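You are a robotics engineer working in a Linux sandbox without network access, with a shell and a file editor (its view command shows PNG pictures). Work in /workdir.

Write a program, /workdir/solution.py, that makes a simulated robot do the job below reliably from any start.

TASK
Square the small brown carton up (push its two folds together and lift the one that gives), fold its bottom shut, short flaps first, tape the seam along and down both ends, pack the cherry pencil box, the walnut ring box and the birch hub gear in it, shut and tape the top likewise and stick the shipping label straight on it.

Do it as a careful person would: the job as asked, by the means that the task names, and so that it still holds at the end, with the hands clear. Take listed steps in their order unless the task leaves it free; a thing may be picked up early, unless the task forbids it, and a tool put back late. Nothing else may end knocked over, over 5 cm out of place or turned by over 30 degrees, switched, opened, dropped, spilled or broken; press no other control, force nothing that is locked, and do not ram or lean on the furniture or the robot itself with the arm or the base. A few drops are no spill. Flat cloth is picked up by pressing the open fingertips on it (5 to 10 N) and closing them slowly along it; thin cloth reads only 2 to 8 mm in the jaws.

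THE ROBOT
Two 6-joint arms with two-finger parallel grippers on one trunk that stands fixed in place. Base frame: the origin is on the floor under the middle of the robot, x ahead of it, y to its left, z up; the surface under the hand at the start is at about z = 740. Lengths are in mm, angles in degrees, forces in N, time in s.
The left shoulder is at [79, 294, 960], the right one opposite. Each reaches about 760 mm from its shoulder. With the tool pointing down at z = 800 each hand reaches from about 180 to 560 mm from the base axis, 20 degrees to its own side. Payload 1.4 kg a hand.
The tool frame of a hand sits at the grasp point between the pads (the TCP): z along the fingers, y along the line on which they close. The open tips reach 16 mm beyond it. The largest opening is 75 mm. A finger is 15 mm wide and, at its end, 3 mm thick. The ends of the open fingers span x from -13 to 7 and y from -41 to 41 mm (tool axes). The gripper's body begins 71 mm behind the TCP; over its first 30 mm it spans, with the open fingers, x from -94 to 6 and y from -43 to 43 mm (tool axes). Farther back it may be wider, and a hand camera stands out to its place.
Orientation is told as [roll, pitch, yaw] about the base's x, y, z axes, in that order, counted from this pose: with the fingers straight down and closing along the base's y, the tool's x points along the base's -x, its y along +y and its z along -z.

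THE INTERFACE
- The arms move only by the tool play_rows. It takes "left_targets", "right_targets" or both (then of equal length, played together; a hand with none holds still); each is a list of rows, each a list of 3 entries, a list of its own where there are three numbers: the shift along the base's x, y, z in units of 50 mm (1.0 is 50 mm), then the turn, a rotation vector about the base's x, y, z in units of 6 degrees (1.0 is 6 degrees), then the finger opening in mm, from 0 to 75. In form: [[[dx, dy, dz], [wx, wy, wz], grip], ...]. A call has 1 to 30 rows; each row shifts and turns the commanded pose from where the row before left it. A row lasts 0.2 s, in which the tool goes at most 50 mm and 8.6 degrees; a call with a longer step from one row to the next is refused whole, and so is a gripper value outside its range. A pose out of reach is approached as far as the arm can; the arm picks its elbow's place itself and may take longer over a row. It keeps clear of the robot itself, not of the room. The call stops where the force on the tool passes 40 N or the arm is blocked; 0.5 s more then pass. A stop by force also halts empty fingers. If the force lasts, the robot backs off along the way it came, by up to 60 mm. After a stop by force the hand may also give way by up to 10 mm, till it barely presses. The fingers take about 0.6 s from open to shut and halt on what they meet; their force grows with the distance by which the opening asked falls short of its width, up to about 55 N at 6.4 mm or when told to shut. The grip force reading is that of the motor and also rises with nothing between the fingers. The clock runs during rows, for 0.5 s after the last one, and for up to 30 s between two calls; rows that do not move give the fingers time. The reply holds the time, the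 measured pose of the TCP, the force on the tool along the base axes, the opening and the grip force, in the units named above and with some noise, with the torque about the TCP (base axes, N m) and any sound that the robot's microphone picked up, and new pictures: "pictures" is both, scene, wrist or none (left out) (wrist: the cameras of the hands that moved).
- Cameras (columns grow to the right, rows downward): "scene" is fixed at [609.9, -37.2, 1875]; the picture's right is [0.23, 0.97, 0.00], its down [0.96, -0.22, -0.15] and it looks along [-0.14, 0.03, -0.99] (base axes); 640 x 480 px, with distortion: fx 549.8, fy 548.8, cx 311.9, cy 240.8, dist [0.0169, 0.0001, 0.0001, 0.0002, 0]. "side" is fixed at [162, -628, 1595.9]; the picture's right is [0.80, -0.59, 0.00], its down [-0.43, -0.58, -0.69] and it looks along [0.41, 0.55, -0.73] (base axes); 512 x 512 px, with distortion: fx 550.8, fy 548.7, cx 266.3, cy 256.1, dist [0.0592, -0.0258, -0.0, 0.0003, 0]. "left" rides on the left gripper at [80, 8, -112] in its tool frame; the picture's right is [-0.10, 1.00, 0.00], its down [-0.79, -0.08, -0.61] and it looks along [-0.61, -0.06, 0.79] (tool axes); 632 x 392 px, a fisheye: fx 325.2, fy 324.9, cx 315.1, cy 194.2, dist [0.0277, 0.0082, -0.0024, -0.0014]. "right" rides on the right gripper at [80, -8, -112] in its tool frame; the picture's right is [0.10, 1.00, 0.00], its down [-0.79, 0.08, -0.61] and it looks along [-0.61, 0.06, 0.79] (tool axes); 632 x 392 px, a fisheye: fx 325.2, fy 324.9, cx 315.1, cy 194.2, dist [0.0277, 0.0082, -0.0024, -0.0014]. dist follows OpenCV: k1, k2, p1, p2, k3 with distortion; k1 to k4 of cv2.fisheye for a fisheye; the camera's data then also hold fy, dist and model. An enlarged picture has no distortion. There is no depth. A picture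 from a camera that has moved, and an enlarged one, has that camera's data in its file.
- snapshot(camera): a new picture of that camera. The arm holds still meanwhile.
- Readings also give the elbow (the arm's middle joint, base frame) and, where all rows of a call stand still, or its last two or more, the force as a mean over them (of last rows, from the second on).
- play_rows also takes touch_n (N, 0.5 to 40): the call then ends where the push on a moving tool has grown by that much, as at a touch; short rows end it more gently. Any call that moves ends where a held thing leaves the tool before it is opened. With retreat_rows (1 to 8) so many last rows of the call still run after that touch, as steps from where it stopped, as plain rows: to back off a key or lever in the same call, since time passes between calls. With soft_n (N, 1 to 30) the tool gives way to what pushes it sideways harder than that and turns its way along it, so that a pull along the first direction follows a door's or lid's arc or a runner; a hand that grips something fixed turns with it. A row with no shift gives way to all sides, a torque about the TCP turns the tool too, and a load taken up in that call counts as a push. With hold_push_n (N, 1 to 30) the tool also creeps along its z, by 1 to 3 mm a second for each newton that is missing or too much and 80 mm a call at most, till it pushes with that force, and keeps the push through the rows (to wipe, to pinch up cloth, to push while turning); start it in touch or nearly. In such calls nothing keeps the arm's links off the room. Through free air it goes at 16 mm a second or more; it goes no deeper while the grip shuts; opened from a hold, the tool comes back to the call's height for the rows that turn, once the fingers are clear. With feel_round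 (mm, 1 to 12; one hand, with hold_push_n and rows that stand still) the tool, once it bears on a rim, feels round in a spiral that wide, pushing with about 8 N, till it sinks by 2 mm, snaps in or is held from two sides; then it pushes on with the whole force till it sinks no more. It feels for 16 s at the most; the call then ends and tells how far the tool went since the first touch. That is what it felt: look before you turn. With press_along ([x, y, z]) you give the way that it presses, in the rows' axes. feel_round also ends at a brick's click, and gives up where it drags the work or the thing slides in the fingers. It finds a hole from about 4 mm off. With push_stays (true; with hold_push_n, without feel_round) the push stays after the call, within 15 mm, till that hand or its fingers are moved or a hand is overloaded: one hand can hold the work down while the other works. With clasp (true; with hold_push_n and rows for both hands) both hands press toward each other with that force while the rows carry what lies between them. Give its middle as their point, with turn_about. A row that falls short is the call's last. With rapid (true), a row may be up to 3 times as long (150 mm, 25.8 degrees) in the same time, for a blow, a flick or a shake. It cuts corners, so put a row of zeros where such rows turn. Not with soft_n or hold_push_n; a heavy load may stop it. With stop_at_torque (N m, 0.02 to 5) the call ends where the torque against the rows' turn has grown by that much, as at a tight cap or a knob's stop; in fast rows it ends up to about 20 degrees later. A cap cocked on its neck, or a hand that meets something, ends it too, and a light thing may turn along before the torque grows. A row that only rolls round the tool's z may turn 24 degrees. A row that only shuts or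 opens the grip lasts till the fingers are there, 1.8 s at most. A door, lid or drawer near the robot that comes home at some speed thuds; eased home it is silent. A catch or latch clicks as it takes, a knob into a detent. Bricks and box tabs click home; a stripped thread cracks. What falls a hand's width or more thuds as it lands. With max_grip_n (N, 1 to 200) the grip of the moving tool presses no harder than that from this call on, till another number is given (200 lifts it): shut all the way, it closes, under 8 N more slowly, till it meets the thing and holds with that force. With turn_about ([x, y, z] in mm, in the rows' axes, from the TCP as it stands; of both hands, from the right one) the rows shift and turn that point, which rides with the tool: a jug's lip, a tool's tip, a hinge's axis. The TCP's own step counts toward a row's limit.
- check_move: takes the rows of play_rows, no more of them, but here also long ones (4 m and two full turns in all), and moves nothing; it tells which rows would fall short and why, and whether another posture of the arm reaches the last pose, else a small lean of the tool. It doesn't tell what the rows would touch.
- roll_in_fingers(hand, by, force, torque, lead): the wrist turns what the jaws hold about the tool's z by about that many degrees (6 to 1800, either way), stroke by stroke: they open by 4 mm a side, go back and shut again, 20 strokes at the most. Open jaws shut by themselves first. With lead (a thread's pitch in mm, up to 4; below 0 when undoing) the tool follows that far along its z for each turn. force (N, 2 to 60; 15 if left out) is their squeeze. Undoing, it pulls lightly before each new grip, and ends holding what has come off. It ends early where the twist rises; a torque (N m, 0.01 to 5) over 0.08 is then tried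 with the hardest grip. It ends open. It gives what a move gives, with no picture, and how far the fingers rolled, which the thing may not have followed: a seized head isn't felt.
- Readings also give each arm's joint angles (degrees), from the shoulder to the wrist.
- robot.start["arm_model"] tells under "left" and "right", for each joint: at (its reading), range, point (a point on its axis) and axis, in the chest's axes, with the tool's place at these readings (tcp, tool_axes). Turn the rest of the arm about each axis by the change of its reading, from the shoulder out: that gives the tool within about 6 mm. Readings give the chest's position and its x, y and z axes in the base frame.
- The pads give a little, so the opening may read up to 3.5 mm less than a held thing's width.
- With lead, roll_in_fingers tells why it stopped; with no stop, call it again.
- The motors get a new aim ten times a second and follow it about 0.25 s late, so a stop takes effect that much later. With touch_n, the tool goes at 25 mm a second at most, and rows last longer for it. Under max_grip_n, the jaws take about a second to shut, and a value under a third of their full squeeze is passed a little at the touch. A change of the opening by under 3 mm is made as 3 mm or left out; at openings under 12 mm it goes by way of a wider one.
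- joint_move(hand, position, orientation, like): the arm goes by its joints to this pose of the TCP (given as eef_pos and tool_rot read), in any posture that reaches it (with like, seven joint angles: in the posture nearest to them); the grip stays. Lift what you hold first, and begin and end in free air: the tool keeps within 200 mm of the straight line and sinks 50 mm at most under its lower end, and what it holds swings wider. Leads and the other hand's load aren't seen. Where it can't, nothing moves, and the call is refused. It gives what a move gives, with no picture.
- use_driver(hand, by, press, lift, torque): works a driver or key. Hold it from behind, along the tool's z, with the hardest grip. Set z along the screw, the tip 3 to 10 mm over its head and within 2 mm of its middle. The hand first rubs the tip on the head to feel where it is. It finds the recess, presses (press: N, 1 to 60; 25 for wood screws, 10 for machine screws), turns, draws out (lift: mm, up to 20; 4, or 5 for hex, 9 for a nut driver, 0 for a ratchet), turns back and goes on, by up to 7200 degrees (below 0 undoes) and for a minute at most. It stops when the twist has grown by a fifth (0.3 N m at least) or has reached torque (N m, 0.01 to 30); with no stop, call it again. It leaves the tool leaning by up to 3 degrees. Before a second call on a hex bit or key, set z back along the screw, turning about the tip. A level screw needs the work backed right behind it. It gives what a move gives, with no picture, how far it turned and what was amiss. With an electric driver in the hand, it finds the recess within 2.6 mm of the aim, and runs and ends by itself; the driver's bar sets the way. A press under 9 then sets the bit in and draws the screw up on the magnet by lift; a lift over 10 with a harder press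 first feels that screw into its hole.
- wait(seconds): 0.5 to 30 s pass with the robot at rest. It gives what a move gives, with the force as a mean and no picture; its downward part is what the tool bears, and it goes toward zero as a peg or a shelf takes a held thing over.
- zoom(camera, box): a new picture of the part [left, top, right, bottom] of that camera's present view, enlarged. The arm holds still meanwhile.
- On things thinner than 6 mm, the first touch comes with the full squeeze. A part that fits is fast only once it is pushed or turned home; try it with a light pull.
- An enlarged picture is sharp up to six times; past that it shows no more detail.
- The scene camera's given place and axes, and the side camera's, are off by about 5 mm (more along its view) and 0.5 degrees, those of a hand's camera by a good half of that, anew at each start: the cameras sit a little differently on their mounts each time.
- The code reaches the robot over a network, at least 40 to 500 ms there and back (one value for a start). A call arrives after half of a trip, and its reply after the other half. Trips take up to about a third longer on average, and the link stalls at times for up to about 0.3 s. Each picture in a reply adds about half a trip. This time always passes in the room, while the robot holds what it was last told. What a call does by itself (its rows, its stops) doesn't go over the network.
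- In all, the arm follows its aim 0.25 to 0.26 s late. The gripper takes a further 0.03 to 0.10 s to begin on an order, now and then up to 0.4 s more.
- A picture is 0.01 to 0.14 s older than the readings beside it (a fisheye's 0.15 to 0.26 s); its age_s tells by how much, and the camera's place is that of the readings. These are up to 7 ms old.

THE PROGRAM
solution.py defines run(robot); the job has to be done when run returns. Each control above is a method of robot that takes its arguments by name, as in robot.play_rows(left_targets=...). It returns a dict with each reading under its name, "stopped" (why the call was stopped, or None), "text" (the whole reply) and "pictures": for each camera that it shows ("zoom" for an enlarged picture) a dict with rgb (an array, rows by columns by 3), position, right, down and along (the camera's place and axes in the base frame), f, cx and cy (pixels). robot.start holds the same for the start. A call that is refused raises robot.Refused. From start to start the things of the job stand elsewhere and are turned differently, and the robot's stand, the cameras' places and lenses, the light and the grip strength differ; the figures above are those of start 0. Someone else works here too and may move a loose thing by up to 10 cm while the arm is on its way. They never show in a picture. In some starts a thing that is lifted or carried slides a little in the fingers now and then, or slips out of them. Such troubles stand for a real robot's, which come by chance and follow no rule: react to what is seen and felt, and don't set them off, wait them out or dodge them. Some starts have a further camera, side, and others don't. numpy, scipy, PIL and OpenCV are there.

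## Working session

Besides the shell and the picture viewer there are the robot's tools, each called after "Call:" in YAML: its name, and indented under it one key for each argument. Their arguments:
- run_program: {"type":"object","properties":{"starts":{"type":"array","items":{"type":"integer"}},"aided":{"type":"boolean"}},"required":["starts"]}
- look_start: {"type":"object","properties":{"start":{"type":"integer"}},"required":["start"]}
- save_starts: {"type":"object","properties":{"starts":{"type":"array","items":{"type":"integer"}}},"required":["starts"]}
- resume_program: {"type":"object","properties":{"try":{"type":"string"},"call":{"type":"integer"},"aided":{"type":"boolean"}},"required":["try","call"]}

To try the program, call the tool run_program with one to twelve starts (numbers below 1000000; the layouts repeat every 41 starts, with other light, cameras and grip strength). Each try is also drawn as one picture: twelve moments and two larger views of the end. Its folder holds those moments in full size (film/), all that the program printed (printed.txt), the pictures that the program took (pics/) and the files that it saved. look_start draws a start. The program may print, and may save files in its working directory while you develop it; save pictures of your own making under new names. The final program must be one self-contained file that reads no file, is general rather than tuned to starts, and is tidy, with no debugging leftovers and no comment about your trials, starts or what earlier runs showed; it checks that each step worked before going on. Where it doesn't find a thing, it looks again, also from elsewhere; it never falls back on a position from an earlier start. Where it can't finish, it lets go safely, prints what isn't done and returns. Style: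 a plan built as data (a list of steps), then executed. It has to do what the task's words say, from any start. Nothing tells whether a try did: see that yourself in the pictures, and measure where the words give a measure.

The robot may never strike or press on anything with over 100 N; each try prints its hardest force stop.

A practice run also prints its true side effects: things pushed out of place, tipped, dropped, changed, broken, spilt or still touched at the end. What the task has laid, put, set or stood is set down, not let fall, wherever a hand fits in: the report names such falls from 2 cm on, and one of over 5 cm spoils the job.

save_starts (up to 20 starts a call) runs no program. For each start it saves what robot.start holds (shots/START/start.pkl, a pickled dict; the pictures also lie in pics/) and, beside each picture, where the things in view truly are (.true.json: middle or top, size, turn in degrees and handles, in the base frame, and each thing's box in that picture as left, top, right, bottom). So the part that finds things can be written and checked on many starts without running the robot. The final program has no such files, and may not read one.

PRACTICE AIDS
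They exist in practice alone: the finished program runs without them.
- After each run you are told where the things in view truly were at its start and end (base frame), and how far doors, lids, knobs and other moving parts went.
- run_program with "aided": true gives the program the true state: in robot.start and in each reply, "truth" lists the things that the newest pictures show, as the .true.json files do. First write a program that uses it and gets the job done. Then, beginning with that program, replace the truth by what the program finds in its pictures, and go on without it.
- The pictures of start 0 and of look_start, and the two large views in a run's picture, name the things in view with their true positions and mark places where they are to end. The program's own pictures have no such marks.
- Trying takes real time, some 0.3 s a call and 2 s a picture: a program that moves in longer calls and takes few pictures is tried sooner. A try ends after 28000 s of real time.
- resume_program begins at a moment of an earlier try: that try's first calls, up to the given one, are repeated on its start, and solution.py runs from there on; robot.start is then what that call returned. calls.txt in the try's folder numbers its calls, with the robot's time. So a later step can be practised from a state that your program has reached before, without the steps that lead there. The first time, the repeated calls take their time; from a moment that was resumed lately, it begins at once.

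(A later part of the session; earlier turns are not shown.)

View /workdir/dev/t.png

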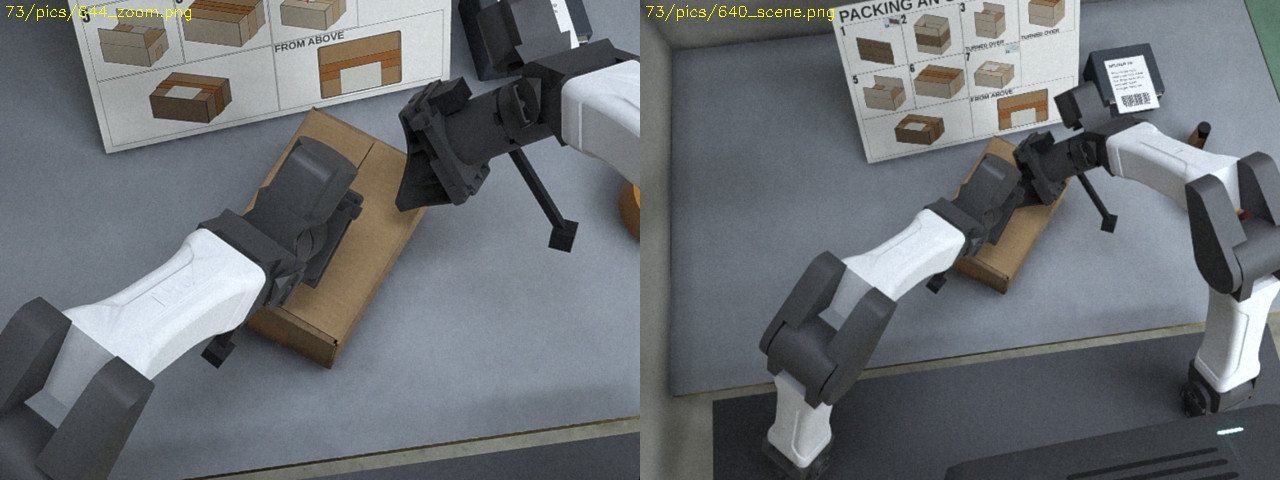

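```bash
cd /workdir; cp -r src src_bak12; wc -l src/*; cat src/j_pack.py src/m_plan.py
```

```text
   180 src/a_geom.py
    50 src/a_solid.py
   297 src/b_rig.py
   337 src/c_view.py
    62 src/d_box.py
    55 src/d_things.py
   277 src/e_job.py
    81 src/e_survey.py
   163 src/f_form.py
   209 src/g_flaps.py
   194 src/h_tape.py
    79 src/i_turn.py
   103 src/j_pack.py
   153 src/k_label.py
   111 src/m_plan.py
  2351 total

# ----------------------------------------------------------------------------- packing

def across(hand, thing, lean, x=0, tilt=0):
    """A hold across a thing, the fingers leaning along it, and tilted if need be."""
    return Hold(hand, thing, (x + 7 * sin(lean), 0, GRIP_HEIGHT[thing] + 7 * abs(sin(lean)) + 24 * abs(sin(tilt))),
                turn(tilt * X) @ aim(tan(lean) * X - Z, -X), worth=25 - 1.2 * abs(tilt))


def all_holds(hand, thing):
    holds = [across(hand, thing, lean, x, tilt) for lean in (0, 20, 35, 48, -15) for x in (0, -40, 40) if abs(x) < thing.span / 3
             for tilt in ((0,) if thing is GEAR else (0, -19, 19))]
    by_hub = [Hold(hand, GEAR, (4, 0, 20), turn(a * Z) @ tool(0, lean), 25, 3) for a in (0, 15) for lean in (-15, 46, 49, 52)]
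    return holds + by_hub * (thing is GEAR)


GRIP_HEIGHT = {PENCIL_BOX: 13, RING_BOX: 17, GEAR: 1}
PACKING = {GEAR: (across(LEFT, GEAR, 35), (77, 28), 14),                # the hold, the fingertips' place in the carton, their tilt
           RING_BOX: (across(LEFT, RING_BOX, 16, 20), (39, 30), 16),
           PENCIL_BOX: (across(LEFT, PENCIL_BOX, 35, 42), (72, -28), -12)}
FLOOR = TABLE + 2.5 * BOARD


def in_the_way(job):
    """Where the carton and the hands at it will sweep over the table, as long as it is still to be formed."""
    if job.box.stance == UPRIGHT:
        return []
    return [*(lying(*place, (390, 270, 60)) for place in np.linspace(job.box.numbers[:3], job.opening_place, 6)[1:]),
            lying(*job.opening_place, (530, 140, 60)), lying(*job.spot, WORK_YAW, (300, 230, 60)),
            lying(*FORMING[:2], FORMING[2] + 10, (430, 250, 60)), lying(*TURNING, (330, 220, 60))]


def lies_ready(job, thing, place):
    """Whether the thing is out of the carton's way there, and the left hand can take it for packing."""
    box = job.box if job.box.stance == UPRIGHT else Box((*(TURNING + 15 * Y), 90, 0, 0, 0, 0), UPRIGHT)
    blocks = job.things(thing) + job.walls() + box.plates()
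    return all(block.gap(thing.cover(place)) > 8 for block in in_the_way(job)) and any(
        PACKING[thing][0].ease(job, place + (0, 0, a), blocks) > 3 for a in range(0, 360, thing.period))


def lay_ready(job, thing):
    """Moves a thing, if need be from one hand to the other, to where it lies ready."""
    holds = {hand: all_holds(hand, thing) for hand in HANDS}
    for _ in range(3):
        blocks, start = job.blocks(thing), job.places[thing]
        if lies_ready(job, thing, start):
            return
        hand = LEFT if easiest(job, holds[LEFT]) else RIGHT
        job.park(OTHER[hand])
        hold = pick(job, *holds[hand])
        places = [vec(x, y, a) for x in range(240, 660, 20) for y in range(-100, 480, 20) for a in range(-90, 91, 30)]
        for place in sorted(places, key=lambda p: norm((p - (420, 330, 0)) * (1, 1, 0.3))):
            balls = thing.cover(place)
            if (job.margin(balls[:, :3]).min() > 55 and hold.ease(job, place, blocks) > 0 and min(block.gap(balls) for block in blocks) > 35
                    and (hand == RIGHT or lies_ready(job, thing, place))):
                break
        else:
            place = start
        put(job, hold, place)
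    raise Fault(f'there is no good place for the {thing.name}')


def make_room(job):
    for thing in sorted(ITEMS, key=lambda item: -job.places[item][1]):
        lay_ready(job, thing)
    job.park(*HANDS)


def inside(box, thing, up):
    """The thing held so high over its place in the carton; the hand leans so that it and its camera pass between the flaps."""
    hold, place, tilt = PACKING[thing]
    height = FLOOR + hold.tip[2] * cos(tilt) + thing.width / 2 * abs(sin(tilt)) + up
    return At(box.at(*place) * LEVEL + height * Z, turn(tilt * box.u) @ hold.at((0, 0, box.yaw)).R, None, STILL)


def bring_to_packing(job):
    poses = [inside(job.box, thing, up) for thing in PACKING for up in (0, 195)]
    if (np.abs(job.box.numbers[:3] - TURNING) > (25, 25, 8)).any() and job.ease(LEFT, poses, 75, job.things()) < 0:
        shift_box(job, TURNING)
        job.park(RIGHT)


def pack(job, thing):
    """Sets a thing down in the carton, on its bottom or on what lies there."""
    hold = PACKING[thing][0]
    lay_ready(job, thing)
    pick(job, hold)
    box = job.approach(lambda box: {LEFT: inside(box, thing, 195)}, shear=2)
    check_hold(job, hold)
    job.move(15, left=[inside(box, thing, 185), inside(box, thing, 150)])
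    for up in (110, 55):
        job.rig.settle(LEFT)
        job.move(8, left=inside(box, thing, up)); job.rig.show(f'in {up}', [LEFT]); job.rig.seen()
    job.move(6, left=inside(box, thing, 1)); job.rig.show('down', [LEFT]); job.rig.seen(); job.rig.dlook('side', job.box.at(), 330, 'in')
    job.rig.rest()
    short = job.left.now.p[2] - job.left.goal.p[2]
    if short > 35:
        raise Fault(f'the {thing.name} does not go down into the carton')
    if short > 10:
        job.move(6, left=inside(box, thing, short - 3))
    release(job, hold, 10)
    job.packed.append(thing)
    job.move(10, left=inside(box, thing, 185)); job.rig.seen()

# ----------------------------------------------------------------------------- the plan

def choose_places(job):
    """Within what the arms can reach, where to open the carton and where to shut it, clear of the things that stay."""
    def roomiest(balls, liked, xs, ys, dislike):
        places = np.array([(x, y, liked[2]) for x in xs for y in ys], float)
        return places[np.argmax(np.minimum(job.room(np.array(balls), places), 35) - norm((places - liked) * dislike))]

    fingers = [(x, y, z, r) for x in (-205, 205) for y, z, r in ((0, 15, 15), (20, 55, 25), (70, 80, 20), (50, 110, 45))]
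    job.opening_place = roomiest([*FLAT_CARTON.balls, *fingers], (435, -50, -85), range(410, 436, 5), range(-100, 61, 10), (0.3, 0.05, 0))
    corners = [(x, y, z, 3) for x in (-113, 113) for y in (-78, -40, 0, 40, 78) for z in (3, 70)]
    gun = [(147, y, 54, 14) for y in (-20, 20)] + [(206, 0, 160, 60)]
    job.spot = roomiest(corners + gun, (432, -55, WORK_YAW), range(402, 443, 5), range(-75, -34, 5), (0.4, 0.4, 0))[:2]


class Step:
    """Actions that are tried again from the first if one of them fails."""

    def __init__(self, text, *actions, tries=3):
        self.text, self.actions, self.tries = text, actions, tries


def shutting(end):
    return [Step(f'fold the {end} shut, short flaps first, and start the tape', *FOLDING, take_gun, start_tape, tries=4),
            Step(f"tape the {end}'s seam along and down both ends", start_afresh, tape_top, tape_left_end, cut_tape),
            Step('lay the tape gun down', lay_gun_down),
            Step(f'see that the {end} stays shut', check_shut)]


PLAN = [Step('find the table', find_table),
        Step('find the things on it', survey),
        Step('choose the places of work', choose_places, Job.study_box),
        Step('move the goods out of the way', make_room),
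        Step('open the flat carton', open_flat, tries=5),
        Step('stand it bottom up', stand_on_flaps),
        Step('square it up', square_up),
        *(Step(f'crease the {flap} short flap', partial(crease_short_flap, flap=flap)) for flap in (RIGHT, LEFT)),
        Step('turn the tape gun for the taping', turn_gun),
        *shutting('bottom'),
        Step('turn the carton over', bring_to_turning, turn_over),
        *(Step(f'pack the {thing.name}', bring_to_packing, partial(pack, thing=thing)) for thing in PACKING),
        *shutting('top'),
        Step('put the tape gun back', return_gun),
        Step('take the label off the feeder', take_label),
        Step('lay the label on the carton', lay_label),
        Step('press the label down', press_label),
        Step('draw the hands clear', lambda job: job.park(*HANDS))]

LET_GO = [dict(zip(NUMBERS[4:], angles)) for angles in            # how the flaps come to rest when the shutting is broken off
          ((24, 24, 0, 0), (55, 55, 0, 0), (88, 55, 0, 0), (88, 86, 0, 30), (88, 88, 25, 33), (88, 88, 48, 33), (88, 88, 48, 48))]


def back_off(job, hand):
    """Lets go and draws the hand clear; what it carries is put back."""
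    arm = job.arms[hand]
    job.move(rows=3, **{hand: At(arm.now.p, push=STILL)})
    if job.held and job.held.hand == hand and holds_it(job, job.held):
        ways = [raised(arm.goal, up) for up in np.linspace(max(TABLE + 230 - arm.goal.p[2], 20), 20, 8)]
        job.move(10, **{hand: max(ways, key=lambda at: min(arm.leeway(at), 3))})
        put(job, job.held, job.taken[job.held.thing][-1])
    arm.point, arm.load, arm.cargo = TIP, None, None
    if job.rig.gap(hand, arm.q, arm.grip, job.loose()) < 30:
        job.move(rows=3, **{hand: At(grip=min(75, arm.width + 25) * (arm.width > 1.2))})
        ways = [raised(backed(arm.goal, back), up) for back, up in ((60, 0), (45, 25), (25, 50), (0, 60))]
        spare = [min(arm.leeway(at), job.rig.gap(hand, arm.joints(at), arm.grip, []) - 20, 0) for at in ways]
        job.move(15, **{hand: ways[np.argmax(spare)]})


def let_go_of_all(job):
    """Frees and parks both hands, as far as that can be done."""
    for action in (back_off, Job.park):
        for hand in (RIGHT, LEFT):
            try:
                action(job, hand)
            except Fault as fault:
                print(f'The {hand} hand is not clear: {fault}.')
    job.held = None


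def look_again(job):
    for thing in job.taken:
        if thing not in job.places and thing not in job.packed:
            discover(job, thing, look_round(job, {}), {})
    if job.box and job.box.shear > 70 and job.box[RIGHT] > 10:
        job.study_box(looks=1, states=[{}, *LET_GO], shear=4, **dict.fromkeys(NUMBERS[4:], 8))
    elif job.box:
        job.find_box(free=HANDS, shear=5)


def carry_out(job, step):
    for job.attempt in range(step.tries):
        try:
            if job.attempt:
                look_again(job)
            for action in step.actions:
                action(job)
            return True
        except Fault as fault:
            print(f'Could not {step.text}: {fault}.')
            let_go_of_all(job)
    return False


def run(robot):
    job = Job(Rig(robot))
    for done, step in enumerate(PLAN):
        if not carry_out(job, step):
            print('Not done: ' + '; '.join(step.text for step in PLAN[done:]) + '.')
            return
    print('The carton is packed, taped and labelled.')
```

```bash
cd /workdir; cat src/e_job.py
```

```text
# ----------------------------------------------------------------------------- the workplace

PARKED = vec(-10, -25, 110, 55, 90, 0)
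WORK_YAW = -39.0                                        # the carton's heading at which both arms reach all they must


def together(*poses):
    """Waypoints by hand, from a row of poses of both hands."""
    return {hand: [pose[hand] for pose in poses] for hand in poses[0]}


def backed(at, by, grip=None):
    """The same pose, drawn back along the fingers."""
    return At(at.p - by * at.R[:, 2], at.R, at.grip if grip is None else grip, STILL)


def raised(at, by, grip=None):
    return At(at.p + by * Z, at.R, at.grip if grip is None else grip, STILL)


def distinct(places, apart=12):
    return [place for k, place in enumerate(places) if all(norm(place - other) > apart for other in places[:k])]


class Job:
    """The robot and what it knows of the things on the table."""

    def __init__(self, rig):
        self.rig, self.eyes, self.arms = rig, rig.eyes, rig.arms
        self.move, self.left, self.right = rig.move, rig.left, rig.right
        self.table = self.box = self.opening_place = self.spot = self.label_hold = self.label = self.held = None
        self.places, self.taken, self.packed, self.attempt = {}, {}, [], 0

    def things(self, *without):
        return [block for thing, place in self.places.items() if thing not in without for block in thing.blocks(place)]

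    def loose(self, *without):
        return self.things(*without) + (self.box.plates() if self.box else [])

    def walls(self):
        return [] if self.table is None else set_down(WALLS, *self.table)

    def blocks(self, *without):
        return self.loose(*without) + self.walls()

    def room(self, balls, places):
        """How far these balls, laid at each of the places, are from the things that must stay where they are."""
        return np.min([block.gap(laid(balls, places)) for block in self.things(*ITEMS)], 0)

    def margin(self, points):
        """How far inside the table's edges these points lie."""
        top = TABLE_TOP.model(self.table)[0]
        return (top.half - np.abs((points - top.c) @ top.axes))[..., :2].min(-1)

    def ease(self, hand, poses, opening, blocks):
        """How much the arm has to spare in these poses, in its joints and all round; below 0 they will not do."""
        q = np.array([self.arms[hand].joints(at) for at in poses])
        if leeway(q).min() < -3:
            return leeway(q).min() - 50
        balls = arm_balls(hand, q, opening)
        room = [block.gap(balls).min() for block in blocks] + [(balls[:, 4:, 2] - balls[:, 4:, 3]).min() - TABLE + 8]
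        return min(leeway(q).min() - 9, gap_to_trunk(balls).min() - 15, 2 * min(room) - 10)

    def go(self, **goals):
        for hand, goal in goals.items():
            self.rig.travel(hand, goal, self.blocks())

    def park(self, *hands):
        self.go(**{hand: PARKED for hand in hands if norm(self.arms[hand].q - PARKED) > 10})

    def draw_back(self, hand, by):
        """Back along the fingers, so far or as far as the arm reaches."""
        arm = self.arms[hand]
        ways = [backed(arm.goal, back) for back in np.linspace(by, by / 2, 6)]
        self.move(20, **{hand: max(ways, key=lambda at: min(arm.leeway(at), 2))})

    def let_go(self, hand, back=85):
        self.move(rows=3, **{hand: At(grip=30, push=STILL)})
        self.draw_back(hand, back)

    def look_from_elsewhere(self, hand, target, sights, **options):
        q, sight = self.eyes.vantage(hand, target, self.blocks(), sights, **options)
        self.go(**{hand: q})
        sights.append(sight)
        return self.eyes.look(hand)

    def fit_box(self, views, states=({},), **spread):
        """Fits the carton's outline, in one of these states; the numbers named may be about so far from what is believed."""
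        loose = dict.fromkeys(NUMBERS[4:], 1.5) if self.box.shear > 5 else {}
        spread = {'x': 12, 'y': 12, 'yaw': 5, **loose, **spread}

        def model(numbers):
            return self.box.but(**dict(zip(spread, numbers))).plates()

        guess = np.array([self.box[name] for name in spread])
        turned = [guess + a * (np.arange(len(guess)) == 2) for a in (0, -8, 8, -16, 16, -26, 26)]
        views = [view.without(self.things(PLACARD)) for view in views]
        places = distinct([guess] + [search([self.eyes.updated(view)], model, turned, grid(120, 8))[1] for view in views[:2]])
        guesses = [[state.get(name, value) for name, value in zip(spread, place)] for place in places for state in states]
        found = self.eyes.locate(views, model, guesses, list(spread.values()))
        if found is not None:
            self.box = self.box.but(**dict(zip(spread, found)))
        return found is not None

    def fit_thing(self, views, thing, least=0.55):
        place = self.places[thing]
        turned = [place + (0, 0, a) for a in np.linspace(-45, 45, 13) if abs(a) <= thing.period / 2]
        views = [view.without(self.loose(thing, PLACARD)) for view in views]
        guesses = [place] + [search([self.eyes.updated(view)], thing.model, turned, grid(130, 5), thing.kind, 5)[1] for view in views]
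        found = self.eyes.locate(views, thing.model, distinct(guesses, 6), (10, 10, 6), least, kind=thing.kind)
        if found is not None:
            self.places[thing] = found
        return found is not None

    def seek(self, name, fits, middle, size, hands, free):
        """Looks from above and from these hands until the views fit; the free hands may move for a better look."""
        views, sights = [self.eyes.look(around=middle, size=size)] + [self.eyes.look(hand) for hand in hands], []
        for hand in (*free, *free, None):
            if fits(views):
                return
            if hand:
                views = [self.look_from_elsewhere(hand, middle, sights), self.eyes.look(around=middle, size=size)]
        raise Fault(f'the {name} is not to be seen')

    def find(self, thing, *hands, free=()):
        middle = thing.model(self.places[thing])[0].c
        self.seek(thing.name, lambda views: self.fit_thing(views, thing), middle, thing.span + 240, hands, free)
        return self.places[thing]

    def find_box(self, *hands, free=(), **spread):
        self.seek('carton', lambda views: self.fit_box(views, **spread), self.box.middle, 520, hands, free)
        return self.box

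    def approach(self, poses, **spread):
        """Brings hands to their poses at the carton and looks from there; goes again if it is not where it was."""
        for _ in range(3):
            goals = poses(self.box)
            self.go(**goals)
            again = poses(self.find_box(*goals, **spread))
            if all(norm(again[hand].p - goals[hand].p) < 30 for hand in goals):
                return self.box
        raise Fault('the carton does not stay where it is')

    def study_box(self, hands=HANDS, looks=2, **spread):
        """Looks at the carton from several sides, which also tells where the hands truly are."""
        views, sights = [self.eyes.look(around=self.box.middle, size=520)], []
        for hand in hands:
            for _ in range(looks):
                views.append(self.look_from_elsewhere(hand, self.box.middle, sights))
            self.park(hand)
        if not self.fit_box(views, **spread):
            self.find_box(free=hands, **spread)
        return self.box


# ----------------------------------------------------------------------------- picking and putting

class Hold:
    """A hand's hold on a thing: the fingertips and the tool axes, in the thing's own axes."""

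    def __init__(self, hand, thing, tip, R, width=None, worth=25):
        self.hand, self.thing, self.tip, self.R, self.worth = hand, thing, vec(*tip), R, worth
        self.width = width or thing.width
        self.opening = min(75, self.width + 30)

    def at(self, place, up=0, back=0, grip=None):
        axes = turn(place[2] * Z)
        return backed(At(vec(place[0], place[1], TABLE + up) + axes @ self.tip, axes @ self.R), back, grip)

    def in_hand(self, points):
        return (points - self.tip) @ self.R + TIP

    def slipped(self, shift, spin):
        """This hold after the thing has slid in the fingers, and turned about their pads."""
        pads, back = self.tip - 18 * self.R[:, 2], turn(-spin)
        return Hold(self.hand, self.thing, pads + back @ (self.tip - pads - shift), back @ self.R, self.width)

    def cargo(self):
        return np.c_[self.in_hand(self.thing.balls[:, :3]), self.thing.balls[:, 3]]

    def ease(self, job, place, blocks):
        return job.ease(self.hand, [self.at(place, *offset) for offset in ((0, 0), (25, 70))], self.opening, blocks)


def easiest(job, holds):
    """Of these holds on a thing, the easiest and the thing's place as it counts for that hold; None if none will do."""
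    thing, blocks = holds[0].thing, job.blocks(holds[0].thing)
    ways = [(hold, job.places[thing] + (0, 0, a)) for hold in holds for a in range(0, 360, thing.period)]
    ease = [min(hold.ease(job, place, blocks), hold.worth) for hold, place in ways]
    return ways[np.argmax(ease)] if max(ease) >= 0 else None


def with_room(job, thing, place):
    """A place near this one from which the thing can be lifted straight up."""
    shifts = np.array([shift for shift in grid(30, 5) if norm(shift) <= 30])
    balls = np.concatenate([thing.cover(place + shifts) + (0, 0, up, 0) for up in (0, 25, 50)], -2)
    room = np.min([block.gap(balls) for block in job.things(thing)], 0)
    return place + shifts[np.argmax(np.minimum(room, 14) - 0.2 * norm(shifts))]


def holds_it(job, hold):
    return -5 < job.arms[hold.hand].width - hold.width < 4


def check_hold(job, hold):
    if not holds_it(job, hold):
        raise Fault(f'the {hold.thing.name} is not in the fingers')


def reach_for(job, hold):
    """Brings the open fingers round a thing, looking on the way; false if it is not where it was."""
    hand, thing = hold.hand, hold.thing
    job.go(**{hand: hold.at(job.places[thing], 25, 70, hold.opening)})
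    for speed, offsets in ((15, [(25, 40), (25, 10)]), (8, [(0, 0)])):
        before, q = job.places[thing], job.arms[hand].q
        place = job.find(thing, hand, free=[hand])
        if norm(hold.at(place).p - hold.at(before).p) > 20 or abs(place[2] - before[2]) > 20:
            return False
        if norm(job.arms[hand].q - q) > 15:
            job.go(**{hand: hold.at(place, 25, 70)})
            job.move(15, **{hand: hold.at(place, 25, 10)})
        job.move(speed, **{hand: [hold.at(place, *offset) for offset in offsets]})
        job.rig.settle(hand, within=2.5)
    return True


def grasp(job, *holds):
    """Shuts the fingers on a thing that lies on the table, by one of these holds."""
    thing = holds[0].thing
    for _ in range(6):
        if not (way := easiest(job, holds)):
            raise Fault(f'the {thing.name} is out of reach')
        hold, job.places[thing] = way
        if not reach_for(job, hold):
            continue
        hand, arm = hold.hand, job.arms[hold.hand]
        job.move(rows=5, **{hand: At(grip=0)})
        job.rig.show('grip', [hand])
        if holds_it(job, hold):
            job.held, arm.load, arm.cargo = hold, (thing.weight, hold.in_hand(thing.middle)), hold.cargo()
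            job.taken.setdefault(thing, []).append(job.places.pop(thing))
            return hold
        job.move(rows=3, **{hand: At(grip=hold.opening)})
        job.move(20, **{hand: hold.at(job.places[thing], 25, 70)})
    raise Fault(f'the {thing.name} could not be taken')


def lift(job, hold):
    place = with_room(job, hold.thing, job.taken[hold.thing][-1])
    job.move(15, **{hold.hand: [hold.at(place, 5), hold.at(place, 30), hold.at(place, 50, 60)]})
    check_hold(job, hold)
    return hold


def pick(job, *holds):
    return lift(job, grasp(job, *holds))


def release(job, hold, by):
    arm = job.arms[hold.hand]
    check_hold(job, hold)
    job.held = arm.load = arm.cargo = None
    job.move(rows=2, **{hold.hand: At(push=-1 * Z)})
    job.move(rows=4, **{hold.hand: At(grip=min(75, hold.width + by), push=STILL)})


def put(job, hold, place):
    """Sets what is held down on the table."""
    hand = hold.hand
    job.arms[hand].point = TIP
    job.go(**{hand: hold.at(place, 50, 60)})
    job.move(15, **{hand: [hold.at(place, 30), hold.at(place, 15)]})
    job.move(5, **{hand: hold.at(place)})
    release(job, hold, 30)
    job.move(20, **{hand: hold.at(place, 25, 70)})
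    job.places[hold.thing] = np.array(place, float)
```

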